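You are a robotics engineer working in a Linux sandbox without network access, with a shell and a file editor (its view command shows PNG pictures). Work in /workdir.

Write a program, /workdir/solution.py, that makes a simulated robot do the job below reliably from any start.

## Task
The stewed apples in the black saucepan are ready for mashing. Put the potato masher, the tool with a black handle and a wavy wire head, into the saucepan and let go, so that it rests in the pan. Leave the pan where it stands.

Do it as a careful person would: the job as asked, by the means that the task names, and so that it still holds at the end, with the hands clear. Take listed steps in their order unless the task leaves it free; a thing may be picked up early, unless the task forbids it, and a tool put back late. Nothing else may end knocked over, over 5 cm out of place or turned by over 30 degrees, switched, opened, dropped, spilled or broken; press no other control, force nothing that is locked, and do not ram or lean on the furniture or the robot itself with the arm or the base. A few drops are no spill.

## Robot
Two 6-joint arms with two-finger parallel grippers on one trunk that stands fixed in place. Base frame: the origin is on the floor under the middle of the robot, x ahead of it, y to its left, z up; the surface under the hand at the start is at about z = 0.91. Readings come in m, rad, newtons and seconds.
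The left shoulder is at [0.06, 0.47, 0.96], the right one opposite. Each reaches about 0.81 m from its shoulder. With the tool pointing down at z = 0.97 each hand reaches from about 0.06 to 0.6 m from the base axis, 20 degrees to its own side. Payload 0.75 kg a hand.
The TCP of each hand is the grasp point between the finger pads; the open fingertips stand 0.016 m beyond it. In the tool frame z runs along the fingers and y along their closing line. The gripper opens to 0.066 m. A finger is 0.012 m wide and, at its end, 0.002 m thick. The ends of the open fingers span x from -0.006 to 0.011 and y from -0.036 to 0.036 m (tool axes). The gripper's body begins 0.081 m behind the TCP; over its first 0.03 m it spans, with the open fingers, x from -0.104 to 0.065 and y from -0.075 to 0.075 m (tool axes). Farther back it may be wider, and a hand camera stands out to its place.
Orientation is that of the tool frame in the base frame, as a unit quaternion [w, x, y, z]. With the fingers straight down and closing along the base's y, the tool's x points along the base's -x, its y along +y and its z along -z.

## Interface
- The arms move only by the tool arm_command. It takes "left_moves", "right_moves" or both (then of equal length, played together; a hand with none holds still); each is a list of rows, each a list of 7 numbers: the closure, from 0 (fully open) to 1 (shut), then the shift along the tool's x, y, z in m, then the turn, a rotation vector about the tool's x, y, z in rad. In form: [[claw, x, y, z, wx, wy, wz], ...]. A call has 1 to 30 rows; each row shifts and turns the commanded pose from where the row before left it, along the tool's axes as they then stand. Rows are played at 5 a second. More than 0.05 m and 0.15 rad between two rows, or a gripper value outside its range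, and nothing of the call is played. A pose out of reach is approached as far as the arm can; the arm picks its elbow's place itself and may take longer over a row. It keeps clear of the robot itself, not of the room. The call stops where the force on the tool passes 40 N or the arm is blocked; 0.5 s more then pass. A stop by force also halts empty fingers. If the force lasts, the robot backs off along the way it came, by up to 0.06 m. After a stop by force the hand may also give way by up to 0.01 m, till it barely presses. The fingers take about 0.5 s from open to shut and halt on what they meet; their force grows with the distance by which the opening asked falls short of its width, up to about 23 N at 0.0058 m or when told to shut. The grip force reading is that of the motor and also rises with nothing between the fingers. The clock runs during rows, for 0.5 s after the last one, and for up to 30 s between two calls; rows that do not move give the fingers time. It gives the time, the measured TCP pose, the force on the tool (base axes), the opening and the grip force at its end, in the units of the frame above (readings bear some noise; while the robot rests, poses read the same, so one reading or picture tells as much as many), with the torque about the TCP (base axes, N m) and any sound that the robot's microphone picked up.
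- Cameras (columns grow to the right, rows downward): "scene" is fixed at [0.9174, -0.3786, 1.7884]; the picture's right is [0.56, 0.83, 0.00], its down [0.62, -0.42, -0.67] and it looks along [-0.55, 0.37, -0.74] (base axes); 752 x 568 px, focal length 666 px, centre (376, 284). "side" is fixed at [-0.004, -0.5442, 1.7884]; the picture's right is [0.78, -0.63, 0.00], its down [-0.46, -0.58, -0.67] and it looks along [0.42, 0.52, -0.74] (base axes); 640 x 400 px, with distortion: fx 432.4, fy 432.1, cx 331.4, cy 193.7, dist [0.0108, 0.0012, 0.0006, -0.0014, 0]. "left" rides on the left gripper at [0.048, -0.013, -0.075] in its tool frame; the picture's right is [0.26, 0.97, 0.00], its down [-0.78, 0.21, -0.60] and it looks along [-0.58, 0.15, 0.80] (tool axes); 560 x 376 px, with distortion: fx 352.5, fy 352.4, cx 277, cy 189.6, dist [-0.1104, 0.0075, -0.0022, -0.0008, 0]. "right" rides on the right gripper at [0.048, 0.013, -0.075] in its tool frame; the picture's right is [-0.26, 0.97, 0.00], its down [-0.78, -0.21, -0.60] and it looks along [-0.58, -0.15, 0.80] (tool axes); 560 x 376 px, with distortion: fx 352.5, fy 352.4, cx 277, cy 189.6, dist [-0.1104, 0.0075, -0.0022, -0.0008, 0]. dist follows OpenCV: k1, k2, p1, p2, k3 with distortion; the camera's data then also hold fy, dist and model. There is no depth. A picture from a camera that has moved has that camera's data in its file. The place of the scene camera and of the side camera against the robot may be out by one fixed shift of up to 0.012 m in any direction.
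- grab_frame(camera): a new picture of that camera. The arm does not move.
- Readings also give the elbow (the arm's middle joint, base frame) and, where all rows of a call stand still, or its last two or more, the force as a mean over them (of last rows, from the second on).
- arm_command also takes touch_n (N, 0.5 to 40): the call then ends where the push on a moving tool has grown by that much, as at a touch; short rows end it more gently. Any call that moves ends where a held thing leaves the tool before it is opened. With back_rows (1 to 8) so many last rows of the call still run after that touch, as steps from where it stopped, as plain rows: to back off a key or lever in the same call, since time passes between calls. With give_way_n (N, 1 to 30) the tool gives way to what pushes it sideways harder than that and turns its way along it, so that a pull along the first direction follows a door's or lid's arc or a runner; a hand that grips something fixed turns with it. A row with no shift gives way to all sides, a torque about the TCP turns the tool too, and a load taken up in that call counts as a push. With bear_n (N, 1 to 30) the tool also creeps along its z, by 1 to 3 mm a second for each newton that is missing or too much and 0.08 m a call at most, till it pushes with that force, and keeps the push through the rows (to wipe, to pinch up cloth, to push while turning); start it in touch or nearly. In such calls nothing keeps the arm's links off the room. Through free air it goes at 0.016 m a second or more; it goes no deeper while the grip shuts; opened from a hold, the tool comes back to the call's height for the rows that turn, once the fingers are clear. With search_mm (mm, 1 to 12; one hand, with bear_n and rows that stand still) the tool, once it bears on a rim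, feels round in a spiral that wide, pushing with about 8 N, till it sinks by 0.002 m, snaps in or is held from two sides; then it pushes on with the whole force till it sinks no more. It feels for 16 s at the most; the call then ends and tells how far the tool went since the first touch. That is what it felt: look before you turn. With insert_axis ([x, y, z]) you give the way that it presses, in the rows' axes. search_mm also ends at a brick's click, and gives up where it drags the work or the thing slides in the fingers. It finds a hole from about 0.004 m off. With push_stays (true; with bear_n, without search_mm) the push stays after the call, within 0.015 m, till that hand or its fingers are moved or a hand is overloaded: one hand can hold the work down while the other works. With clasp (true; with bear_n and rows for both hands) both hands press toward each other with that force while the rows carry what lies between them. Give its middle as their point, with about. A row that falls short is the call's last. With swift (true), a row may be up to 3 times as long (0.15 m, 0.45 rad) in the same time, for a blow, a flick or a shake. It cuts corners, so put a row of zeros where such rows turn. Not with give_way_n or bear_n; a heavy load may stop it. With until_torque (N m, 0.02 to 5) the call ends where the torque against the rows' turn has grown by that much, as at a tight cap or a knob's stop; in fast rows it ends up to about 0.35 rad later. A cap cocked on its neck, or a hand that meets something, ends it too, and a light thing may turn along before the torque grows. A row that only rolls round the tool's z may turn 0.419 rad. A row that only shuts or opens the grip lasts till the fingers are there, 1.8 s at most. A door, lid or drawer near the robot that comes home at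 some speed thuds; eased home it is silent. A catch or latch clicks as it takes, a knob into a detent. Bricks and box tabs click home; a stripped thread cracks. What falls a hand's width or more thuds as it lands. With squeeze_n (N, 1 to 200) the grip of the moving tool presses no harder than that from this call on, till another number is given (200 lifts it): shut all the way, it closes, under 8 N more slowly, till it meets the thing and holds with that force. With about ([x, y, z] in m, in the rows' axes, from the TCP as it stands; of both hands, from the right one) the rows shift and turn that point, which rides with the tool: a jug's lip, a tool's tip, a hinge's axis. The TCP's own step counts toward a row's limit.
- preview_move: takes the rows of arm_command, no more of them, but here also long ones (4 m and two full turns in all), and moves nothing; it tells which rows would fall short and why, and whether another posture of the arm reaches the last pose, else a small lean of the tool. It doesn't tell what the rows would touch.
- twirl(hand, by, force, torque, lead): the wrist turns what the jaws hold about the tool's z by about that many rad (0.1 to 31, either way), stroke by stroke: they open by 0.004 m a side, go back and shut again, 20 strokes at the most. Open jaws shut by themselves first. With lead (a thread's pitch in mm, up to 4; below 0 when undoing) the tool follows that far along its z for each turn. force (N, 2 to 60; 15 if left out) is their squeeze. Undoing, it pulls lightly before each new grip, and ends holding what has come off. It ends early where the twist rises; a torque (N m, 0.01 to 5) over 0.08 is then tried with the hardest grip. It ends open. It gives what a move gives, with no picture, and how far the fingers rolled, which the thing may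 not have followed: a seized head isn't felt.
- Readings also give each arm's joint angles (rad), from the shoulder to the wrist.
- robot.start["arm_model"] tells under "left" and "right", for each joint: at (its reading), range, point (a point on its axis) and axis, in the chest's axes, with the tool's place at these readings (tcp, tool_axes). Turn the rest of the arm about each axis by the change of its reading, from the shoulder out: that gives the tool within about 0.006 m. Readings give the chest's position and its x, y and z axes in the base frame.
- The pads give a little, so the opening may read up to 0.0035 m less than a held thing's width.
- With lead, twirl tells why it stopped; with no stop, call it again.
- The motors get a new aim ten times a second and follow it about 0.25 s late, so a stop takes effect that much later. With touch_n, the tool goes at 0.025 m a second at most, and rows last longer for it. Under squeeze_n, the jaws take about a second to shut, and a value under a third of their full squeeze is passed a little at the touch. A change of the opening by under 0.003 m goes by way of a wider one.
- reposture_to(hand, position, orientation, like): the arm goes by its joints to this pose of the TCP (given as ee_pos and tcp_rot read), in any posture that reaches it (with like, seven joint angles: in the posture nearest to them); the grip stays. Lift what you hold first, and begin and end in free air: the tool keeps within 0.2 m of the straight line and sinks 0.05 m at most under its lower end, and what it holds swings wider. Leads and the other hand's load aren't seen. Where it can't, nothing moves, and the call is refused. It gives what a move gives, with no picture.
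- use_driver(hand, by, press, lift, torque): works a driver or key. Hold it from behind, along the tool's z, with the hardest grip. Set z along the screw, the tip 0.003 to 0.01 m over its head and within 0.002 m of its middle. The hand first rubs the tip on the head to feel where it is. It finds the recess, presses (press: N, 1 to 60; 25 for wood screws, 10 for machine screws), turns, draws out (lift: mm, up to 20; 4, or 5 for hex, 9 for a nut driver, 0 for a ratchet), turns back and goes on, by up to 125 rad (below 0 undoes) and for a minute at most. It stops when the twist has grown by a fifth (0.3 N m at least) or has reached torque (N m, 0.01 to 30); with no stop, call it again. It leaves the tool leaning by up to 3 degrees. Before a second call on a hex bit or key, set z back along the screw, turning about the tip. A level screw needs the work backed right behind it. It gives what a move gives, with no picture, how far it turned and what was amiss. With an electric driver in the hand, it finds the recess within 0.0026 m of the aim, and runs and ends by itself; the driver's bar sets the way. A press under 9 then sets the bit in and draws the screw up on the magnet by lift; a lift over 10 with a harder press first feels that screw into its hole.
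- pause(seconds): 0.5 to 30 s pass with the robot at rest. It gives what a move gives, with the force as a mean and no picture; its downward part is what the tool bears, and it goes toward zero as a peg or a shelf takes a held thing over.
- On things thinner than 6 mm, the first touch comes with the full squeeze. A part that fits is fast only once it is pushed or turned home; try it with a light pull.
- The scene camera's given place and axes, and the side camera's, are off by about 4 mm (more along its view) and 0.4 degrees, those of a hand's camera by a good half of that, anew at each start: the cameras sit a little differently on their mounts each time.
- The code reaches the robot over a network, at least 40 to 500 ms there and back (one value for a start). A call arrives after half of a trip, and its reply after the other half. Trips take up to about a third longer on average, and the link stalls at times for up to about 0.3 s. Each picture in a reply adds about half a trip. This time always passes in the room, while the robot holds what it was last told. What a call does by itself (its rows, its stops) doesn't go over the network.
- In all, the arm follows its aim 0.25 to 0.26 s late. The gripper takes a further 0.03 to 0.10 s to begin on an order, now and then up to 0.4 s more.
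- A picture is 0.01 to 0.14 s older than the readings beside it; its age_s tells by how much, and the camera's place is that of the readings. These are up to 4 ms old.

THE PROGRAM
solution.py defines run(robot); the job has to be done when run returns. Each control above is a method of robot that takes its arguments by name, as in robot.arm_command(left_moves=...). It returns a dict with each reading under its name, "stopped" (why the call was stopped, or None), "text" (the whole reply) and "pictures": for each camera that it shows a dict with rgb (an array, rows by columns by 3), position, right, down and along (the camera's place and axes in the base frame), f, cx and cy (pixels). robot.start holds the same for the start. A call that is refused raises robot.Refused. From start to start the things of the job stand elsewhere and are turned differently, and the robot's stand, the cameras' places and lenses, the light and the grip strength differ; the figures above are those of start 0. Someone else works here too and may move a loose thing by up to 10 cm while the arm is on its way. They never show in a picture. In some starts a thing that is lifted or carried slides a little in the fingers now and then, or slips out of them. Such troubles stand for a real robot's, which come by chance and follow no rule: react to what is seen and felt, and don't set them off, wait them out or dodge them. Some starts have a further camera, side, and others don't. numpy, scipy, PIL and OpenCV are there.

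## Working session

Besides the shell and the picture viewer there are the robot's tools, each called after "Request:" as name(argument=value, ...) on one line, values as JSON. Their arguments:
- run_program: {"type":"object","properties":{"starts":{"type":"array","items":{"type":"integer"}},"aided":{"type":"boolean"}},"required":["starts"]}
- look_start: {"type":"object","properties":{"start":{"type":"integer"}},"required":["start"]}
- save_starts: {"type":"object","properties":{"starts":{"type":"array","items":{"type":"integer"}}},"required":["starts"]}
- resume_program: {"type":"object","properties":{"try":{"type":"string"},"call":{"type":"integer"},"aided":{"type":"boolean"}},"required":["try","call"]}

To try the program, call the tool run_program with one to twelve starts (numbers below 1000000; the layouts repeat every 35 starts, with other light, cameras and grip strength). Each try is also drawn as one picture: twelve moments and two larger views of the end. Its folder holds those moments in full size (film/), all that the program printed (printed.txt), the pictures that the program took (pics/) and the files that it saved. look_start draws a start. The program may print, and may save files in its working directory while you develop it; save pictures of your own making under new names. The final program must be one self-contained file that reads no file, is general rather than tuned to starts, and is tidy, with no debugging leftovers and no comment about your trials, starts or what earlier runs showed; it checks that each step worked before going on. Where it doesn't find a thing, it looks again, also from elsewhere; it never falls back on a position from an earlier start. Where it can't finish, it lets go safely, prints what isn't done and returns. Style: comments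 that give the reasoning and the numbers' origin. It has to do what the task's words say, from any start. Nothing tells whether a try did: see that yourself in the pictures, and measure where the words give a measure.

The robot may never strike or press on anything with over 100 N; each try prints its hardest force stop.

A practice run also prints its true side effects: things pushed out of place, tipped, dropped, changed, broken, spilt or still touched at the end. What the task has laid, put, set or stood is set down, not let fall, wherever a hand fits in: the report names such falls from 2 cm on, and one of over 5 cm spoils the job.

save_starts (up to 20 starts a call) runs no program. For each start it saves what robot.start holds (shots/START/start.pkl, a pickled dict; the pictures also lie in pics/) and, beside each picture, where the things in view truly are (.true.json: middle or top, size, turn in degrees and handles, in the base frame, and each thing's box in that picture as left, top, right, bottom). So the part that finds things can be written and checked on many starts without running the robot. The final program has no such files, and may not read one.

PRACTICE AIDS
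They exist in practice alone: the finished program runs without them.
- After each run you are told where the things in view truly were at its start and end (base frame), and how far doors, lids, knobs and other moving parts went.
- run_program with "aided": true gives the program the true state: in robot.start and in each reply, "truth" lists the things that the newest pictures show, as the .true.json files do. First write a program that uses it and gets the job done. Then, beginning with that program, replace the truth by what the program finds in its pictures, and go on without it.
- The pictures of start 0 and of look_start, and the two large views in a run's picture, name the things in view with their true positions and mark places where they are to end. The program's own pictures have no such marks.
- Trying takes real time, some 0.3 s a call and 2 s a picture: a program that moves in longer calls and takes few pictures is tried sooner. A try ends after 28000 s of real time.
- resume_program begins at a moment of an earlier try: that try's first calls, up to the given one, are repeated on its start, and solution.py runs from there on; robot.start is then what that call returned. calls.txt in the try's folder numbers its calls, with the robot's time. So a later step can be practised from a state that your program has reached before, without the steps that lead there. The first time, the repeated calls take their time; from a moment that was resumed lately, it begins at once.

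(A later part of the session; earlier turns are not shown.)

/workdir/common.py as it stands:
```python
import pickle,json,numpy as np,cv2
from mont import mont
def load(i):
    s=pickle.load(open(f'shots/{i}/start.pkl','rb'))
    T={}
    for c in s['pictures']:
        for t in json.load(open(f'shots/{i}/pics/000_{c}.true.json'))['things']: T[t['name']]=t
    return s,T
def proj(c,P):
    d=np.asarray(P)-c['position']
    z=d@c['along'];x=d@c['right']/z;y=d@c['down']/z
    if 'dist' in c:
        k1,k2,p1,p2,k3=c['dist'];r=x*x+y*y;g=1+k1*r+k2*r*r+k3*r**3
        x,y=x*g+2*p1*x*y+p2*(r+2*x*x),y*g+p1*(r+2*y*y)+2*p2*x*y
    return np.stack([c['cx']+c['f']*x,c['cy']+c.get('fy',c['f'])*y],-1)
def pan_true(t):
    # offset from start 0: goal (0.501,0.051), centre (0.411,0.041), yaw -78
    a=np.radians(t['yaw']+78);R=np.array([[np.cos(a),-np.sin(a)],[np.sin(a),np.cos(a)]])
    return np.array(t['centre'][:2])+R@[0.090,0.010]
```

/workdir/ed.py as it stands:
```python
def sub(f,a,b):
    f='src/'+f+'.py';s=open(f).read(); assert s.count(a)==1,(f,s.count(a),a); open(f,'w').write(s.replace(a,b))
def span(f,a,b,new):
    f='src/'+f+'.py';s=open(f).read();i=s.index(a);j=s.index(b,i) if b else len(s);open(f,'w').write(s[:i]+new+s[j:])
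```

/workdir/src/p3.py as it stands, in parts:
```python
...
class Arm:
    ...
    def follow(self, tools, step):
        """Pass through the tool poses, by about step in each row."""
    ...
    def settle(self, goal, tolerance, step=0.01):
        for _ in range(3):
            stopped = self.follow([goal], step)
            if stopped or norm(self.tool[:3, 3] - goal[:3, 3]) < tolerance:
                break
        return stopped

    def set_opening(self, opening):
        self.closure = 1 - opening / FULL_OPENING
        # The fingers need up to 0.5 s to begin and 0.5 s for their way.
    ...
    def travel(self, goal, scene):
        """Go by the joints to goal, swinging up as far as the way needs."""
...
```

```bash
cd /workdir; cat src/p2.py; cat src/dbg.py; cat ev.py; cat build.sh
```

```text
# ------------------------------------------------------------------ the arms
# Link lengths and joint ranges are those of robot.start["arm_model"].

SHOULDERS = {"right": np.array([0.06, -0.47, 0.96]), "left": np.array([0.06, 0.47, 0.96])}
UPPER_ARM, FOREARM, WRIST_TO_TCP = 0.3058, 0.300, 0.200
FULL_OPENING = 0.066
CAMERA_PLACE = np.array([0.048, 0, -0.075])     # in the tool frame
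CAMERA_TILT = radians(33)                       # of its line of sight to the TCP

# Balls (x, y, z, radius) in the tool frame that cover the hand behind the
# fingers: their rail, the housing, the camera and the wrist.
HAND_BALLS = np.array(
    [(x, y, -0.093, 0.012) for x in (-0.02, 0.02) for y in np.linspace(-0.065, 0.065, 5)]
    + [(-0.08, 0, -0.107, 0.028), (0.045, -0.012, -0.09, 0.023), (0.045, 0.012, -0.09, 0.023),
       (0, 0, -0.14, 0.04), (0, 0, -0.2, 0.04)])
FOREARM_RADIUS = 0.03


def joints(tool, hand):
    """Waist, upper arm from upright, elbow from straight and the three wrist
    angles, elbow up and wrist bent down as at the start."""
    wrist = carried(tool, -WRIST_TO_TCP * Z) - SHOULDERS[hand]
    x, y, z = np.moveaxis(wrist, -1, 0)
    cosine = (x * x + y * y + z * z - UPPER_ARM ** 2 - FOREARM ** 2) / (2 * UPPER_ARM * FOREARM)
    waist, elbow = np.arctan2(y, x), np.arccos(np.clip(cosine, -1, 1))
    upper = np.arctan2(np.hypot(x, y), z) - np.arctan2(
        FOREARM * np.sin(elbow), UPPER_ARM + FOREARM * np.cos(elbow))
    rest = turn(-Y, upper + elbow) @ turn(-Z, waist) @ tool[..., :3, :3]
    return np.stack([waist, upper, elbow,
                     np.arctan2(rest[..., 1, 2], rest[..., 0, 2]),
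                     np.arccos(np.clip(rest[..., 2, 2], -1, 1)),
                     np.arctan2(rest[..., 2, 1], -rest[..., 2, 0])], -1)


def elbow_place(angles, hand):
    upper_arm = turn(Z, angles[..., 0]) @ turn(Y, angles[..., 1])
    return SHOULDERS[hand] + UPPER_ARM * upper_arm[..., 2]


def tool_pose(angles, hand):
    waist, upper, elbow, twist, bend, roll = np.moveaxis(angles, -1, 0)
    forearm = turn(Z, waist) @ turn(Y, upper + elbow)
    tool = forearm @ turn(Z, twist) @ turn(Y, bend) @ turn(Z, roll)
    return pose(tool, elbow_place(angles, hand) + FOREARM * forearm[..., 2]
                + WRIST_TO_TCP * tool[..., 2])


def raised(tool, hand, height):
    """The tool swung up by the shoulder alone, which needs no more reach."""
    out = (tool[..., :3, 3] - SHOULDERS[hand]) * (1, 1, 0)
    swing = turn(unit(np.cross(out, Z)), height / norm(out, axis=-1))
    return pose(swing, SHOULDERS[hand]) @ shifted(tool, -SHOULDERS[hand])


def arm_balls(tool, hand):
    """Centres and radii of balls that cover the hand and the forearm."""
    centres = carried(tool, HAND_BALLS[:, :3])
    wrist, elbow = centres[..., -1:, :], elbow_place(joints(tool, hand), hand)[..., None, :]
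    forearm = wrist + np.linspace(0.15, 1, 7)[:, None] * (elbow - wrist)
    return np.concatenate([centres, forearm], -2), np.r_[HAND_BALLS[:, 3], [FOREARM_RADIUS] * 7]


def both_fingers(opening):
    return np.vstack([finger_points(opening, side) for side in (-1, 1)])


# ------------------------------------------------------------------ planning

GRASP_OPENING = 0.048       # 10 mm to spare on each side of the handle
RELEASE_OPENING = 0.040     # frees the handle without reaching to the rim
CLUTTER = COUNTER + 0.07    # top of the knobs and tools that lie about
# The head's middle lies this far beyond the pan's. At 0.084 it meets the wall,
# and under 0.066 the centre of mass is outside the rim.
HEAD_OFFSET = 0.082


def cost(value, easy, limit):
    """Nothing up to easy and 1 at the limit. It rises steeply for a quarter of
    that span more, which leaves room for corrections, and is then infinite."""
    share = np.maximum((value - easy) / (limit - easy), 0)
    return np.where(share > 1.25, np.inf, share ** 2 + 10 * np.maximum(share - 1, 0))


def posture_cost(tool, hand):
    """The limits lie about 0.1 rad inside the joints' ranges. They also
    keep the elbow and the wrist from straightening, where the arm
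    loses a direction of movement and its force reading runs wild."""
    _, upper, elbow, twist, bend, roll = np.moveaxis(joints(tool, hand), -1, 0)
    return (cost(upper, 1.15, 1.35) + 2 * cost(elbow, 0.85, 0.38) + cost(elbow, 2.1, 2.5)
            + cost(abs(twist), 1.4, 2.6) + cost(bend, 0.55, 0.2) + cost(bend, 1.9, 2.12)
            + cost(abs(roll), 2.2, 2.85))


def gap_to_pan(points, pan):
    """Distance of points from the pan's wall, floor and handle."""
    x, y, z = np.moveaxis(carried(inv(pan), points), -1, 0)
    out = np.hypot(x, y) - RIM_RADIUS
    wall = np.hypot(out, np.maximum(z, 0)) - 0.002
    floor = np.where(out < 0, z + PAN_DEPTH, np.inf)
    along = np.clip(x, RIM_RADIUS + PAN_HANDLE_R, PAN_HANDLE[-1, 0])
    height = np.interp(along, PAN_HANDLE[:, 0], PAN_HANDLE[:, 2])
    handle = np.sqrt((x - along) ** 2 + y ** 2 + (z - height) ** 2) - PAN_HANDLE_R
    return np.minimum(np.minimum(wall, floor), handle)


@dataclass
class Scene:
    masher: np.ndarray
    pan: np.ndarray
    bare: np.ndarray        # as from bare_counter

    def bare_round(self, points):
        cell = np.round((points[..., :2] - (MAP_X[0, 0], MAP_Y[0, 0])) / CELL).astype(int)
        cell = np.clip(cell, 0, np.array(MAP_X.shape) - 1)
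        return self.bare[cell[..., 0], cell[..., 1]]

    def headroom(self, points):
        """Height over the counter or over whatever may lie on it."""
        return points[..., 2] - np.where(self.bare_round(points) > 0, COUNTER, CLUTTER)


def reach_cost(tool, hand, scene, opening):
    """Cost of the posture and of coming near the pan and the counter."""
    total = posture_cost(tool, hand)
    possible = np.isfinite(total)
    tool = tool[possible]
    centres, radii = arm_balls(tool, hand)
    fingers = carried(tool, both_fingers(opening))
    total[possible] += (
        cost(gap_to_pan(fingers, scene.pan).min(-1), 0.010, 0.002)
        + cost((gap_to_pan(centres, scene.pan) - radii).min(-1), 0.04, 0.012)
        + cost((centres[..., 2] - radii).min(-1) - COUNTER, 0.04, 0.02)
        + cost((scene.headroom(centres) - radii).min(-1), 0.01, -0.05))
    return total


def crowding(grips):
    """Cost of the hand's body coming near the masher that it grips."""
    centres = carried(grips, HAND_BALLS[:, :3])[:, :, None]
    gaps = norm(centres - MASHER_POINTS, axis=-1) - MASHER_RADII - HAND_BALLS[:, 3:]
    return cost(gaps.min((1, 2)), 0.02, 0.004)


def make_grips():
    """Tool poses at HOLD, in the frame of a masher that isn't
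    rolled, and their costs.

    The fingers close across the handle. They may lean along it (towards the
    head if positive) and a little to its side, with the camera either way.
    """
    lean, tilt, camera = grid(radians(np.arange(-50, 35, 8)), radians(np.arange(-16, 17, 8)), [1, -1])
    down = turn(Z, np.pi / 2 * (1 - camera)) @ turn(X, np.pi)
    grips = pose(turn(X, tilt) @ turn(Y, lean) @ down, HOLD * X)
    costs = cost(abs(tilt), 0, radians(17)) + crowding(grips)
    # For putting it into the pan, the camera has to see the head.
    blindness = np.where(camera > 0, cost(lean, radians(22), radians(8)), np.inf)
    return grips[costs < 2], costs[costs < 2], blindness[costs < 2]


GRIPS, GRIP_COSTS, GRIP_BLINDNESS = make_grips()


def look_pose(tool, hand, point):
    """The tool 0.1 higher, with the wrist bent till the camera faces point."""
    bends = pose(turn(Y, radians(np.arange(0, 46, 5))), -WRIST_TO_TCP * Z)
    tools = tool @ bends @ pose(position=WRIST_TO_TCP * Z)
    tools = raised(tools, hand, tool[2, 3] + 0.1 - tools[:, 2, 3])
    x, _, z = (carried(inv(tools), point) - CAMERA_PLACE).T
    costs = abs(np.arctan2(-x, z) - CAMERA_TILT) + 0.1 * posture_cost(tools, hand)
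    return tools[costs.argmin()]


def grip_costs(masher, hand, scene):
    """Cost of taking up or laying down the masher with each of GRIPS."""
    tool = unrolled(masher)[..., None, :, :] @ GRIPS
    return GRIP_COSTS + reach_cost(tool, hand, scene, GRASP_OPENING)


def make_releases():
    """Poses of the masher in the pan's frame at which to let go, and costs.

    Head and handle are 4 mm over where they come to rest, or the handle more
    where a finger needs the room. With the hand rolled to gain reach, the
    masher rolls off the lower finger, so that is costly.
    """
    bearing, roll, gap = grid(radians(np.arange(30, 331, 10)), radians(np.arange(-60, 61, 10)),
                              [0.004, 0.008, 0.012, 0.017, 0.022])
    lowest = carried(masher_pose(np.zeros(3), 0, RESTING_SLOPE, roll, at=0), WIRE)[..., 2].min(-1)
    head = xyz(-HEAD_OFFSET * np.cos(bearing), -HEAD_OFFSET * np.sin(bearing),
               -PAN_DEPTH + WIRE_R + 0.004 - lowest)
    run, rise = HEAD_OFFSET + RIM_RADIUS, -head[:, 2]
    slope = np.arctan2(rise, run) + (RIM_WIDTH / 2 + gap + HANDLE_R.min()) / np.hypot(rise, run)
    costs = cost(gap, 0.002, 0.022) + 2 * cost(abs(roll), 0.15, 1.05) + cost(np.cos(bearing), 0.5, 0.92)
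    return masher_pose(head, bearing, slope, roll, at=0), costs


RELEASES, RELEASE_COSTS = make_releases()
ENTRY = 0.04        # drawn back by this much, the head can pass down the wall


def drawn_back(masher, way):
    """The masher drawn back along its handle and a third of that up."""
    return shifted(masher, way * (masher[..., :3, 0] + Z / 3))


def release_costs(grip, hand, scene):
    """Cost of each of RELEASES for a tool at grip in the masher's frame."""
    masher = scene.pan @ RELEASES
    return (RELEASE_COSTS + reach_cost(masher @ grip, hand, scene, RELEASE_OPENING)
            + 0.3 * posture_cost(drawn_back(masher, ENTRY) @ grip, hand))


def head_is_in(masher, pan):
    head = (inv(pan) @ masher)[:3, 3]
    return head[2] < -0.035 and norm(head[:2]) < RIM_RADIUS


def balance_margin(masher, pan):
    """How far inside the rim the masher's centre of mass is."""
    return RIM_RADIUS - norm(carried(inv(pan) @ masher, BALANCE * X)[:2])


def parking_costs(spots, scene):
    """Lying poses should be on bare counter, off the pan and not far away."""
    points = carried(spots, MASHER_POINTS)
    # Taken at the rim's height, the gap also keeps it from under the pan's handle.
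    points[..., 2] = RIM_HEIGHT
    way = carried(spots, HOLD * X) - carried(scene.masher, HOLD * X)
    return (cost((scene.bare_round(points) - MASHER_RADII).min(-1), 0.04, 0.01)
            + cost((gap_to_pan(points, scene.pan) - MASHER_RADII).min(-1), 0.06, 0.03)
            + 0.5 * norm(way, axis=-1))


def parking_spots(scene):
    """The usable lying poses within the arms' reach, and their costs."""
    spots = lying_pose(*grid(np.arange(0.25, 0.7, 0.025), np.arange(-0.5, 0.51, 0.025),
                             radians(np.arange(0, 360, 15))))
    costs = parking_costs(spots, scene)
    return spots[np.isfinite(costs)], costs[np.isfinite(costs)]


@dataclass
class Plan:
    """A grip and what to do with it: put the masher into the pan, unless a
    parking spot is given, or a tool pose to drag it to."""
    cost: float
    hand: str
    grip: np.ndarray
    parking: np.ndarray = None
    drag_to: np.ndarray = None


def plan_carry(scene, detour):
    """The first step of the cheapest way into the pan. It may lead over one
    or two parking spots, each of which costs detour on top."""
    taking, placing, plans = {}, {}, []
    for hand in SHOULDERS:
        taking[hand] = grip_costs(scene.masher, hand, scene)
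        placing[hand] = GRIP_BLINDNESS.copy()
        for grip in np.flatnonzero(np.isfinite(GRIP_BLINDNESS)):
            placing[hand][grip] += release_costs(GRIPS[grip], hand, scene).min()
        costs = taking[hand] + placing[hand]
        plans.append(Plan(costs.min(), hand, GRIPS[costs.argmin()]))

    spots, spot_costs = parking_spots(scene)
    if len(spots) and min(plan.cost for plan in plans) > detour:
        at_spots = {hand: grip_costs(spots, hand, scene) for hand in SHOULDERS}

        def by_way_of_spots(rest):
            """For each hand, spot and grip: the cost from holding it so, if
            the rest after taking it up again costs rest[hand][grip]."""
            onward = np.min([(at_spots[hand] + rest[hand]).min(1) for hand in SHOULDERS], 0)
            return {hand: at_spots[hand] + (detour + spot_costs + onward)[:, None]
                    for hand in SHOULDERS}

        once = by_way_of_spots(placing)
        parking = by_way_of_spots({hand: np.minimum(placing[hand], once[hand].min(0))
                                   for hand in SHOULDERS})
        for hand in SHOULDERS:
            costs = taking[hand] + parking[hand]
            spot, grip = np.unravel_index(costs.argmin(), costs.shape)
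            plans.append(Plan(costs.min(), hand, GRIPS[grip], spots[spot]))
    return min(plans, key=lambda plan: plan.cost)


def plan_drag(scene, hand):
    """Pinch the head's upper arches or the handle's end, and drag the masher
    to where it can be gripped at HOLD."""
    head = carried(scene.masher, WIRE[WIRE[:, 0] == 0])
    arches = head[head[:, 2] > head[:, 2].max() - 0.012]
    yaw, pitch, short = grid(radians(np.arange(0, 360, 6)), radians(np.arange(18, 91, 3)),
                             [0, 0.006, 0.02])
    at_head = (pose(turn(Z, yaw) @ turn(Y, np.pi / 2 + pitch), (arches.min(0) + arches.max(0)) / 2)
               @ pose(position=xyz(0, 0, -short)))
    # Fingers that close askew on the head swing the masher round. Their tips
    # still get it 6 mm short, and 20 mm short it is worth a closer look.
    askew = np.sin(2 * (yaw - masher_angles(scene.masher)[0])) ** 2
    at_end = unrolled(scene.masher) @ shifted(GRIPS, (0.225 - HOLD) * X)
    tools = np.concatenate([at_head, at_end])
    costs = (np.r_[0.3 + 0.5 * askew + (short / 0.008) ** 3, GRIP_COSTS]
             + reach_cost(tools, hand, scene, FULL_OPENING) + crowding(inv(scene.masher) @ tools))
    tool = tools[costs.argmin()]

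    # As the arm folds, an outstretched hand has to point down more.
    bearing, length, dip = grid(radians(np.arange(0, 360, 10)), np.arange(0.08, 0.3, 0.04),
                                radians([0, 15, 30]))
    ways = xyz(length * np.cos(bearing), length * np.sin(bearing), 0)
    spots = shifted(scene.masher, ways)
    totals = (costs.min() + dip + parking_costs(spots, scene)
              + np.min([grip_costs(spots, other, scene).min(1) for other in SHOULDERS], 0))
    gap = gap_to_pan(carried(scene.masher, MASHER_POINTS), scene.pan).min()
    for share in (0.25, 0.5, 0.75, 1):
        goals = shifted(tool @ pose(turn(Y, share * dip)), share * ways)
        points = carried(shifted(scene.masher, share * ways), MASHER_POINTS)
        totals += reach_cost(goals, hand, scene, FULL_OPENING) / 4
        totals[gap_to_pan(points, scene.pan).min(-1) < min(gap, 0.02)] = np.inf
    return Plan(totals.min(), hand, inv(unrolled(scene.masher)) @ tool, drag_to=goals[totals.argmin()])


def make_plan(scene, detour):
    plan = plan_carry(scene, detour)
    if plan.cost > 3 + detour:
        drag = min((plan_drag(scene, hand) for hand in SHOULDERS), key=lambda plan: plan.cost)
        if drag.cost + 2 * detour < plan.cost:
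            return drag
    return plan


# ======================= DEBUG (not in the final file)
import pickle as _pk, traceback as _tb, sys as _sys
_LOG = []
def _where():
    f = _sys._getframe(2); names = []
    while f and f.f_code.co_name != "run":
        if not f.f_code.co_name.startswith("_") and not f.f_code.co_name.startswith("<"): names.append(f.f_code.co_name)
        f = f.f_back
    return "/".join(names[::-1])
class _Spy:
    def __init__(s, r):
        s._r = r; s.start = r.start; s.Refused = r.Refused; s.n = 0
        _LOG.append(dict(kind="start", n=0, where="", reply=r.start))
    def __getattr__(s, name):
        def _call(**kw):
            rep = getattr(s._r, name)(**kw); s.n += 1
            _LOG.append(dict(kind=name, n=s.n, where=_where(), args=kw, reply=rep))
            return rep
        return _call
def _plain(x):
    if isinstance(x, (View, _Spy)) or callable(x): return None
    if isinstance(x, Arm): return dict(hand=x.hand, tool=x.tool, aim=x.aim, held=x.held, lags=x.lags.copy(), way=x.way, opening=x.opening)
    if isinstance(x, (list, tuple)): return [_plain(y) for y in x]
    if hasattr(x, "__dataclass_fields__"): return {k: (None if k == "bare" else _plain(v)) for k, v in vars(x).items()}
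    if isinstance(x, (np.ndarray, np.generic, float, int, str, type(None))): return x
    return None
def _wrap(f, name):
    def _g(*a, **k):
        before = _plain(a); out = f(*a, **k)
        _LOG.append(dict(kind=name, where=_where(), args=before, after=_plain(a[0]) if a else None, out=_plain(out)))
        return out
    return _g
for _n in ("fit", "fit_rim", "make_plan", "survey", "plan_drag", "find_masher_at_rim", "find_lying_masher", "rests_in"):
    if _n in globals(): globals()[_n] = _wrap(globals()[_n], _n)
Arm.follow = _wrap(Arm.follow, "follow")
for _n in ("locate", "choose_release", "pan_has_moved"): setattr(Job, _n, _wrap(getattr(Job, _n), _n))
_run = run
def run(robot):
    try:
        _run(_Spy(robot))
    except Exception:
        print(_tb.format_exc()[-600:])
    _pk.dump(_LOG, open("log.pkl", "wb"))
# compact event list of runs: ev.py PREFIX...
from lg import *
import glob
def tr(e): return {t['name']:t for t in e['reply'].get('truth',[])}
def gd(g):
    z=g[:3,2];return '(%d %d %d)'%(np.degrees(np.arcsin(-z[0])).round(),np.degrees(np.arctan2(z[1],-z[2])).round(),np.sign(g[0,0]))
if __name__=='__main__':
 for a in sys.argv[1:]:
  if a[0]=='-':continue
  for d in sorted(glob.glob(f'runs/{a}/log.pkl') or glob.glob(f'runs/{a}*/log.pkl')):
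    run=d.split('/')[1];L=log(run);n=0;T={};print('==',run)
    for e in L:
        k=e['kind'];w=e['where'].replace('step/','')
        if 'n' in e: n=e['n']
        if k=='grab_frame': T.update(tr(e))
        m=T.get('potato masher')
        if k=='arm_command' and e['reply']['stopped']:
            h=list(e['args'])[0][:-6];print(' ',n,w,e['reply']['stopped'][11:75],'of',len(e['args'][h+'_moves']),np.round(e['reply'][h+'_ft_force']),np.round(e['reply'][h+'_joint angles'],2)[[0,1,3,4,5,6]])
        if k=='make_plan': p=e['out'];print(' ',n,'plan %.2f'%p['cost'],p['hand'],gd(p['grip']),'' if p['parking'] is None else f"park {mm(carried(p['parking'],HOLD*X))[:2]} {dg(masher_angles(p['parking']))[0]}",'drag'*(p['drag_to'] is not None))
        if k=='locate' and e['out'][0]: M=e['out'][0]['masher'];c=carried(M,[.125,0,.0065]);print(' ',n,'locate %.2f'%e['out'][1],mm(c),dg(masher_angles(M)),'err',m and mm(c-m['centre']))
        if k=='fit' and 'sight_held' in w: H=e['out']
        if k=='fit' and w=='put_in/sight_pan':
            P,ps=e['out'];c=carried(H[0],[.125,0,.0065])
            print(' ',n,'rim %.2f held %.2f'%(ps,H[1]),'d',mm(P[:3,3]-e['args'][1][:3,3]),'margin',mm(balance_margin(H[0],P)),'m est',mm(norm(carried(inv(P),c)[:2])),m and 'true %d z %d'%(mm(norm(m['centre'][:2]-pan_true(T['saucepan']))),mm(m['centre'][2])))
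#!/bin/bash
cd /workdir; cat src/p1.py src/p2.py src/p3.py > solution.py
[ "$1" = -d ] && cat src/dbg.py >> solution.py
[ -n "$2" ] && cat "$2" >> solution.py
python -c "import solution"
```

```bash
cd /workdir; export OMP_NUM_THREADS=1; python - <<'E'
from ed import *
sub('src/p3.py','''        for _ in range(3):
            if norm(arm.tool[:3, 3] - arm.home[:3, 3]) > 0.05:
                arm.travel(arm.home, self.scene)
''','''        for _ in range(3):
            if norm(arm.tool[:3, 3] - arm.home[:3, 3]) < 0.05:
                break
            if self.scene is None:
                arm.follow([arm.home], 0.03)
            else:
                arm.travel(arm.home, self.scene)
''')
E
./build.sh -d
```

```text
Traceback (most recent call last):
  File "<stdin>", line 2, in <module>
  File "/workdir/ed.py", line 2, in sub
    f='src/'+f+'.py';s=open(f).read(); assert s.count(a)==1,(f,s.count(a),a); open(f,'w').write(s.replace(a,b))
                       ~~~~^^^
FileNotFoundError: [Errno 2] No such file or directory: 'src/src/p3.py.py'
```

Request:
run_program(starts=[4,14,15,16,18,20,21,23], aided=true)

```text
start 4: the program ran to its end; ended at 140 s after 52 calls; force stops 0; side effects: none; picture: runs/015_start4/film.png
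truly, at the start (base frame, m): potato masher middle [0.565, -0.127, 0.939], turned -114.0 degrees; saucepan middle [0.59, 0.1, 0.981], turned 90.0 degrees; blender plug middle [0.63, 0.447, 0.978], turned 0.0 degrees; lid middle [0.6, 0.68, 1.002], turned 90.0 degrees; back right burner knob middle [0.617, -0.415, 0.926], turned to 0.0 degrees (shut 0.0, open 245.0); honey jar middle [0.6, 0.68, 0.958], turned 90.0 degrees; front right burner knob middle [0.617, -0.315, 0.926], turned to 230.0 degrees (shut 0.0, open 245.0)
truly, at the end (base frame, m): potato masher middle [0.474, 0.128, 1.02], turned 51.0 degrees; saucepan middle [0.59, 0.1, 0.981], turned 90.0 degrees; blender plug middle [0.63, 0.447, 0.978], turned 0.0 degrees; lid middle [0.6, 0.68, 1.002], turned 90.0 degrees; back right burner knob middle [0.617, -0.415, 0.926], turned to 0.0 degrees (shut 0.0, open 245.0); honey jar middle [0.6, 0.68, 0.958], turned 90.0 degrees; front right burner knob middle [0.617, -0.315, 0.926], turned to 230.0 degrees (shut 0.0, open 245.0)
truly, parts that move: back right burner knob turns from 0 (shut) to 245 (open) degrees: 0 at the start, 0 to 0 on the way, 0 at the end; front right burner knob turns from 0 (shut) to 245 (open) degrees: 230 at the start, 230 to 230 on the way, 230 at the end; blender rotor turns from 0 (shut) to 360 (open) degrees: 0 at the start, 0 to 0 on the way, 0 at the end
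Done: the masher rests in the saucepan.

start 14: the program ran to its end; ended at 86 s after 32 calls; force stops 0; side effects: none; picture: runs/015_start14/film.png
truly, at the start (base frame, m): potato masher middle [0.384, -0.294, 0.939], turned 124.0 degrees; saucepan middle [0.417, 0.075, 0.981], turned -107.0 degrees; lid middle [0.6, 0.58, 1.002], turned 90.0 degrees; honey jar middle [0.6, 0.58, 0.958], turned 90.0 degrees; back right burner knob middle [0.617, -0.515, 0.926], turned to 0.0 degrees (shut 0.0, open 245.0); front right burner knob middle [0.617, -0.415, 0.926], turned to 230.0 degrees (shut 0.0, open 245.0); blender plug middle [0.63, 0.347, 0.978], turned 0.0 degrees
truly, at the end (base frame, m): potato masher middle [0.517, 0.011, 1.013], turned -146.0 degrees; saucepan middle [0.417, 0.075, 0.981], turned -106.0 degrees; lid middle [0.6, 0.58, 1.002], turned 90.0 degrees; honey jar middle [0.6, 0.58, 0.958], turned 90.0 degrees; blender plug middle [0.63, 0.347, 0.978], turned 0.0 degrees; back right burner knob middle [0.617, -0.515, 0.926], turned to 0.0 degrees (shut 0.0, open 245.0); front right burner knob middle [0.617, -0.415, 0.926], turned to 230.0 degrees (shut 0.0, open 245.0)
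truly, parts that move: back right burner knob turns from 0 (shut) to 245 (open) degrees: 0 at the start, 0 to 0 on the way, 0 at the end; front right burner knob turns from 0 (shut) to 245 (open) degrees: 230 at the start, 230 to 230 on the way, 230 at the end; blender rotor turns from 0 (shut) to 360 (open) degrees: 0 at the start, 0 to 0 on the way, 0 at the end
Done: the masher rests in the saucepan.

start 15: the program ran to its end; ended at 71 s after 32 calls; force stops 0; side effects: none; picture: runs/015_start15/film.png
truly, at the start (base frame, m): potato masher middle [0.383, -0.226, 0.939], turned 114.0 degrees; saucepan middle [0.416, 0.124, 0.981], turned -168.0 degrees; lid middle [0.6, 0.63, 1.002], turned 90.0 degrees; blender plug middle [0.63, 0.397, 0.978], turned 0.0 degrees; back right burner knob middle [0.617, -0.465, 0.926], turned to 0.0 degrees (shut 0.0, open 245.0); honey jar middle [0.6, 0.63, 0.958], turned 90.0 degrees; front right burner knob middle [0.617, -0.365, 0.926], turned to 230.0 degrees (shut 0.0, open 245.0)
truly, at the end (base frame, m): potato masher middle [0.433, -0.002, 1.02], turned -150.0 degrees; saucepan middle [0.416, 0.124, 0.981], turned -168.0 degrees; lid middle [0.6, 0.63, 1.002], turned 90.0 degrees; blender plug middle [0.63, 0.397, 0.978], turned 0.0 degrees; honey jar middle [0.6, 0.63, 0.958], turned 90.0 degrees; back right burner knob middle [0.617, -0.465, 0.926], turned to 0.0 degrees (shut 0.0, open 245.0); front right burner knob middle [0.617, -0.365, 0.926], turned to 230.0 degrees (shut 0.0, open 245.0)
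truly, parts that move: back right burner knob turns from 0 (shut) to 245 (open) degrees: 0 at the start, 0 to 0 on the way, 0 at the end; front right burner knob turns from 0 (shut) to 245 (open) degrees: 230 at the start, 230 to 230 on the way, 230 at the end; blender rotor turns from 0 (shut) to 360 (open) degrees: 0 at the start, 0 to 0 on the way, 0 at the end
Done: the masher rests in the saucepan.

start 16: the program ran to its end; ended at 126 s after 55 calls; force stops 0; side effects: none; picture: runs/015_start16/film.png
truly, at the start (base frame, m): potato masher middle [0.627, -0.212, 0.939], turned -85.0 degrees; saucepan middle [0.409, 0.19, 0.981], turned -138.0 degrees; lid middle [0.6, 0.63, 1.002], turned 90.0 degrees; blender plug middle [0.63, 0.397, 0.978], turned 0.0 degrees; back right burner knob middle [0.617, -0.465, 0.926], turned to 0.0 degrees (shut 0.0, open 245.0); honey jar middle [0.6, 0.63, 0.958], turned 90.0 degrees; front right burner knob middle [0.617, -0.365, 0.926], turned to 230.0 degrees (shut 0.0, open 245.0)
truly, at the end (base frame, m): potato masher middle [0.427, 0.115, 1.013], turned 74.0 degrees; saucepan middle [0.409, 0.19, 0.981], turned -138.0 degrees; lid middle [0.6, 0.63, 1.002], turned 90.0 degrees; blender plug middle [0.63, 0.397, 0.978], turned 0.0 degrees; honey jar middle [0.6, 0.63, 0.958], turned 90.0 degrees; back right burner knob middle [0.617, -0.465, 0.926], turned to 0.0 degrees (shut 0.0, open 245.0); front right burner knob middle [0.617, -0.365, 0.926], turned to 230.0 degrees (shut 0.0, open 245.0)
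truly, parts that move: back right burner knob turns from 0 (shut) to 245 (open) degrees: 0 at the start, 0 to 0 on the way, 0 at the end; front right burner knob turns from 0 (shut) to 245 (open) degrees: 230 at the start, 230 to 230 on the way, 230 at the end; blender rotor turns from 0 (shut) to 360 (open) degrees: 0 at the start, 0 to 0 on the way, 0 at the end
Done: the masher rests in the saucepan.

start 18: the program ran to its end; ended at 159 s after 60 calls; force stops 0; side effects: saucepan was pushed out of place; picture: runs/015_start18/film.png
truly, at the start (base frame, m): potato masher middle [0.619, -0.183, 0.939], turned -80.0 degrees; saucepan middle [0.309, 0.139, 0.981], turned -82.0 degrees; lid middle [0.6, 0.63, 1.002], turned 90.0 degrees; blender plug middle [0.63, 0.397, 0.978], turned 0.0 degrees; back right burner knob middle [0.617, -0.465, 0.926], turned to 0.0 degrees (shut 0.0, open 245.0); honey jar middle [0.6, 0.63, 0.958], turned 90.0 degrees; front right burner knob middle [0.617, -0.365, 0.926], turned to 230.0 degrees (shut 0.0, open 245.0)
truly, at the end (base frame, m): potato masher middle [0.403, 0.237, 1.012], turned -33.0 degrees; saucepan middle [0.31, 0.154, 0.981], turned -47.0 degrees; lid middle [0.6, 0.63, 1.002], turned 90.0 degrees; blender plug middle [0.63, 0.397, 0.978], turned 0.0 degrees; back right burner knob middle [0.617, -0.465, 0.926], turned to 0.0 degrees (shut 0.0, open 245.0); honey jar middle [0.6, 0.63, 0.958], turned 90.0 degrees; front right burner knob middle [0.617, -0.365, 0.926], turned to 230.0 degrees (shut 0.0, open 245.0)
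truly, parts that move: back right burner knob turns from 0 (shut) to 245 (open) degrees: 0 at the start, 0 to 0 on the way, 0 at the end; front right burner knob turns from 0 (shut) to 245 (open) degrees: 230 at the start, 230 to 230 on the way, 230 at the end; blender rotor turns from 0 (shut) to 360 (open) degrees: 0 at the start, 0 to 0 on the way, 0 at the end
Trying again: the masher is not where it was seen
Done: the masher rests in the saucepan.

start 20: the program ran to its end; ended at 138 s after 50 calls; force stops 0; side effects: none; picture: runs/015_start20/film.png
truly, at the start (base frame, m): potato masher middle [0.614, -0.168, 0.939], turned -89.0 degrees; saucepan middle [0.399, 0.085, 0.981], turned -92.0 degrees; lid middle [0.6, 0.63, 1.002], turned 90.0 degrees; blender plug middle [0.63, 0.397, 0.978], turned 0.0 degrees; back right burner knob middle [0.617, -0.465, 0.926], turned to 0.0 degrees (shut 0.0, open 245.0); honey jar middle [0.6, 0.63, 0.958], turned 90.0 degrees; front right burner knob middle [0.617, -0.365, 0.926], turned to 230.0 degrees (shut 0.0, open 245.0)
truly, at the end (base frame, m): potato masher middle [0.481, 0.101, 1.016], turned 5.0 degrees; saucepan middle [0.399, 0.085, 0.981], turned -92.0 degrees; blender plug middle [0.63, 0.397, 0.978], turned 0.0 degrees; back right burner knob middle [0.617, -0.465, 0.926], turned to 0.0 degrees (shut 0.0, open 245.0); front right burner knob middle [0.617, -0.365, 0.926], turned to 230.0 degrees (shut 0.0, open 245.0)
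truly, parts that move: back right burner knob turns from 0 (shut) to 245 (open) degrees: 0 at the start, 0 to 0 on the way, 0 at the end; front right burner knob turns from 0 (shut) to 245 (open) degrees: 230 at the start, 230 to 230 on the way, 230 at the end; blender rotor turns from 0 (shut) to 360 (open) degrees: 0 at the start, 0 to 0 on the way, 0 at the end
Done: the masher rests in the saucepan.

start 21: the program ran to its end; ended at 71 s after 31 calls; force stops 0; side effects: none; picture: runs/015_start21/film.png
truly, at the start (base frame, m): potato masher middle [0.447, -0.183, 0.939], turned 75.0 degrees; saucepan middle [0.432, 0.169, 0.981], turned -168.0 degrees; lid middle [0.6, 0.63, 1.002], turned 90.0 degrees; blender plug middle [0.63, 0.397, 0.978], turned 0.0 degrees; back right burner knob middle [0.617, -0.465, 0.926], turned to 0.0 degrees (shut 0.0, open 245.0); honey jar middle [0.6, 0.63, 0.958], turned 90.0 degrees; front right burner knob middle [0.617, -0.365, 0.926], turned to 230.0 degrees (shut 0.0, open 245.0)
truly, at the end (base frame, m): potato masher middle [0.41, 0.073, 1.02], turned 78.0 degrees; saucepan middle [0.432, 0.169, 0.981], turned -168.0 degrees; lid middle [0.6, 0.63, 1.002], turned 90.0 degrees; blender plug middle [0.63, 0.397, 0.978], turned 0.0 degrees; back right burner knob middle [0.617, -0.465, 0.926], turned to 0.0 degrees (shut 0.0, open 245.0); honey jar middle [0.6, 0.63, 0.958], turned 90.0 degrees; front right burner knob middle [0.617, -0.365, 0.926], turned to 230.0 degrees (shut 0.0, open 245.0)
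truly, parts that move: back right burner knob turns from 0 (shut) to 245 (open) degrees: 0 at the start, 0 to 0 on the way, 0 at the end; front right burner knob turns from 0 (shut) to 245 (open) degrees: 230 at the start, 230 to 230 on the way, 230 at the end; blender rotor turns from 0 (shut) to 360 (open) degrees: 0 at the start, 0 to 0 on the way, 0 at the end
Done: the masher rests in the saucepan.

start 23: the program ran to its end; ended at 132 s after 50 calls; force stops 0; side effects: none; picture: runs/015_start23/film.png
truly, at the start (base frame, m): potato masher middle [0.579, -0.151, 0.939], turned -80.0 degrees; saucepan middle [0.472, 0.208, 0.981], turned -160.0 degrees; lid middle [0.65, 0.63, 1.002], turned 90.0 degrees; blender plug middle [0.68, 0.397, 0.978], turned 0.0 degrees; back right burner knob middle [0.667, -0.465, 0.926], turned to 0.0 degrees (shut 0.0, open 245.0); honey jar middle [0.65, 0.63, 0.958], turned 90.0 degrees; front right burner knob middle [0.667, -0.365, 0.926], turned to 230.0 degrees (shut 0.0, open 245.0)
truly, at the end (base frame, m): potato masher middle [0.479, 0.136, 1.007], turned 56.0 degrees; saucepan middle [0.48, 0.206, 0.981], turned -161.0 degrees; lid middle [0.65, 0.63, 1.002], turned 90.0 degrees; blender plug middle [0.68, 0.397, 0.978], turned 0.0 degrees; honey jar middle [0.65, 0.63, 0.958], turned 90.0 degrees; back right burner knob middle [0.667, -0.465, 0.926], turned to 0.0 degrees (shut 0.0, open 245.0)
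truly, parts that move: back right burner knob turns from 0 (shut) to 245 (open) degrees: 0 at the start, 0 to 0 on the way, 0 at the end; front right burner knob turns from 0 (shut) to 245 (open) degrees: 230 at the start, 230 to 230 on the way, 230 at the end; blender rotor turns from 0 (shut) to 360 (open) degrees: 0 at the start, 0 to 0 on the way, 0 at the end
Done: the masher rests in the saucepan.
```

```bash
cd /workdir; export OMP_NUM_THREADS=1; cat ed.py; cat lg.py; python ev.py 015
```

```text
def sub(f,a,b):
    f='src/'+f+'.py';s=open(f).read(); assert s.count(a)==1,(f,s.count(a),a); open(f,'w').write(s.replace(a,b))
def span(f,a,b,new):
    f='src/'+f+'.py';s=open(f).read();i=s.index(a);j=s.index(b,i) if b else len(s);open(f,'w').write(s[:i]+new+s[j:])
# usage: lg.py run[:filter] ... ; -p prints motions ; -i draws hand-camera fits
import sys
from common import *
exec(open('src/p1.py').read()+open('src/p2.py').read()+open('src/p3.py').read())
np.set_printoptions(precision=3,suppress=True,linewidth=200)
def draw(c,M=None,P=None,col=(0,0,255),im=None):
    v=View(c)
    if im is None: im=(255*(c['rgb'][...,::-1]/255.)**.7).astype(np.uint8).copy()
    pts=[np.zeros((0,3))]
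    if M is not None:
        ce=carried(M,xyz(HANDLE_X,0,0));a=unit(np.cross(M[:3,0],ce-v.origin))*HANDLE_R[:,None]
        en=np.cross(unit(ce-v.origin),a)
        pts+=[carried(M,WIRE),ce+a,ce-a,ce[:1]-.8*en[:1],ce[-1:]+en[-1:]]
    if P is not None: pts+=[carried(P,circle(RIM_RADIUS))]
    for q in v.project(np.vstack(pts)): cv2.circle(im,tuple(q.round().astype(int)),2 if c['f']<400 else 1,col,-1)
    return im
def log(run): return pickle.load(open(f'runs/{run}/log.pkl','rb'))
def mm(x): return (np.asarray(x)*1e3).round().astype(int)
def dg(x): return np.degrees(x).round().astype(int)
if __name__=='__main__':
  ims=[];labs=[]
  for a in sys.argv[1:]:
    if a[0]=='-':continue
    run,_,flt=a.partition(':');L=log(run);print('==',run)
    for e in L:
        k=e['kind'];show=any(f in e['where'] for f in flt.split(','))
        if k=='grab_frame': cam=e['args']['camera'];c=e['reply']['pictures'][cam];n=e['n']
        if k=='arm_command': rep=e['reply'];n=e['n']
        if not show: continue
        if k=='follow' and '-p' in sys.argv:
            A=e['after'];g=e['args'][1][-1];h=A['hand']
            print(n,e['where'],h[0],mm(g[:3,3]),'err',mm(A['tool'][:3,3]-g[:3,3]),dg(Rotation.from_matrix(A['tool'][:3,:3]@g[:3,:3].T).as_rotvec()),'lag',mm(A['lags'][A['way'],range(6)]),'F',np.round(rep[h+'_ft_force']),'w',mm(A['opening']),(e['out'] or '')[:70])
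        if k in('fit','fit_rim') and cam in('left','right'):
            T,m=e['out'];pan='pan' in e['where'] or k=='fit_rim';g=e['args'][1];p=np.zeros(3) if pan else HOLD*X
            if '-f' in sys.argv: print('   ',n,e['where'],'match %.2f'%m,mm(carried(T,p)),'d',mm(carried(T,p)-carried(g,p)),dg(masher_angles(T)))
            if '-i' in sys.argv:
                if labs and labs[-1].startswith(f'{run[9:]}:{n} '): draw(c,None if pan else T,T if pan else None,(0,255,0) if pan else (0,0,255),ims[-1]);labs[-1]+=' %.2f'%m
                else: ims.append(draw(c,None if pan else T,T if pan else None,(0,255,0) if pan else (0,0,255)));labs.append(f'{run[9:]}:{n} %.2f'%m)
  if ims: mont(ims,5,392,263,'v/z.png',labs)
== 015_start14
  2 locate 0.66 [ 378 -287  943] [-146   -3    0] err [-6  7  4]
  2 plan 1.92 right (22 8 1)  
  23 rim 0.61 held 0.46 d [ 1 -4 -1] margin 12 m est 34 true 43 z 1037
  25 rim 0.51 held 0.42 d [ 0 -4  1] margin 24 m est 23 true 38 z 1028
  32 locate 0.67 [ 513   21 1018] [-68  25  26] err [-4 10  5]
== 015_start15
  2 locate 0.58 [ 387 -227  944] [-156   -4    0] err [ 4 -1  5]
  2 plan 0.62 right (22 0 1)  
  23 rim 0.75 held 0.39 d [ 3 -9 -3] margin 6 m est 40 true 42 z 1039
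  25 rim 0.83 held 0.38 d [-1 -1 -2] margin 15 m est 30 true 35 z 1024
  32 locate 0.55 [ 444   -1 1014] [-77  26  59] err [11  1 -6]
== 015_start16
  2 locate 0.60 [ 626 -215  942] [ 6 -3  0] err [-1 -3  3]
  2 plan 2.63 right (-42 0 -1) park [ 400 -100] 150 
  21 locate 0.52 [ 435 -124  943] [149  -4   0] err [-2 -2  4]
  21 plan 1.33 left (30 8 1)  
  44 rim 0.13 held 0.45 d [ 0 -6  1] margin -3 m est 48 true 56 z 1037
  48 rim 0.31 held 0.44 d [-1 -3  2] margin 23 m est 24 true 38 z 1014
  55 locate 0.50 [ 425  114 1019] [168  26  -9] err [-2 -1  6]
== 015_start18
  2 locate 0.52 [ 622 -180  936] [10 -4 -1] err [ 3  3 -3]
  2 plan 1.37 right (-42 0 -1) park [ 375 -100] 120 
  9 locate 0.42 [ 622 -180  936] [10 -4  0] err [ 3  3 -3]
  9 plan 1.58 right (-42 0 -1) park [ 375 -100] 120 
  26 locate 0.60 [ 395 -134  941] [121  -4  -1] err [1 4 2]
  26 plan 0.37 left (30 0 1)  
  50 rim 0.83 held 0.37 d [-2  0 -2] margin -6 m est 52 true 51 z 1019
  53 rim 0.73 held 0.33 d [-1  2  1] margin 14 m est 32 true 33 z 1012
  60 locate 0.69 [ 405  241 1016] [56 27 -1] err [2 4 4]
== 015_start20
  2 locate 0.67 [ 617 -163  944] [ 1 -2 -1] err [3 5 5]
  2 plan 2.23 right (-42 0 -1) park [ 350 -125] 105 
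  21 locate 0.69 [ 364 -169  941] [106  -4   0] err [1 2 2]
  21 plan 1.20 left (30 -8 1)  
  41 rim 0.71 held 0.51 d [1 1 0] margin 4 m est 41 true 42 z 1028
  43 rim 0.76 held 0.47 d [ 1  0 -1] margin 15 m est 30 true 31 z 1022
  50 locate 0.75 [ 481  106 1019] [ 99  23 -11] err [0 5 3]
== 015_start21
  2 locate 0.59 [ 444 -179  944] [165  -4  -1] err [-3  4  5]
  2 plan 1.74 right (22 -8 1)  
  22 rim 0.90 held 0.60 d [ 3 -5 -1] margin -6 m est 52 true 55 z 1041
  24 rim 0.84 held 0.56 d [ 1 -2  2] margin 14 m est 32 true 34 z 1027
  31 locate 0.56 [ 407   79 1023] [-178   19  -35] err [-3  6  3]
== 015_start23
  2 locate 0.58 [ 585 -153  945] [10 -4  0] err [ 6 -2  6]
  2 plan 1.79 right (-42 0 -1) park [ 400 -100] 105 
  20 locate 0.65 [ 419 -145  943] [103  -4   0] err [3 0 4]
  20 plan 1.40 left (30 -8 1)  
  41 rim 0.69 held 0.48 d [ 8  3 -1] margin -6 m est 51 true 46 z 1028
  43 rim 0.83 held 0.50 d [-1 -6  0] margin 15 m est 30 true 33 z 1021
  50 locate 0.64 [ 485  137 1013] [145  28   1] err [6 1 6]
== 015_start4
  2 locate 0.64 [ 569 -127  940] [-24  -3   0] err [4 0 1]
  2 plan 2.28 right (-42 8 -1) park [ 350 -100] 105 
  22 locate 0.47 [ 362 -124  940] [107  -4   1] err [5 0 1]
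  22 plan 0.32 left (30 0 1)  
  43 rim 0.84 held 0.52 d [-1 -3  0] margin -3 m est 48 true 50 z 1030
  45 rim 0.78 held 0.50 d [ 1  0 -1] margin 17 m est 28 true 32 z 1022
  52 locate 0.56 [ 480  128 1022] [143  21  -4] err [6 0 2]
```

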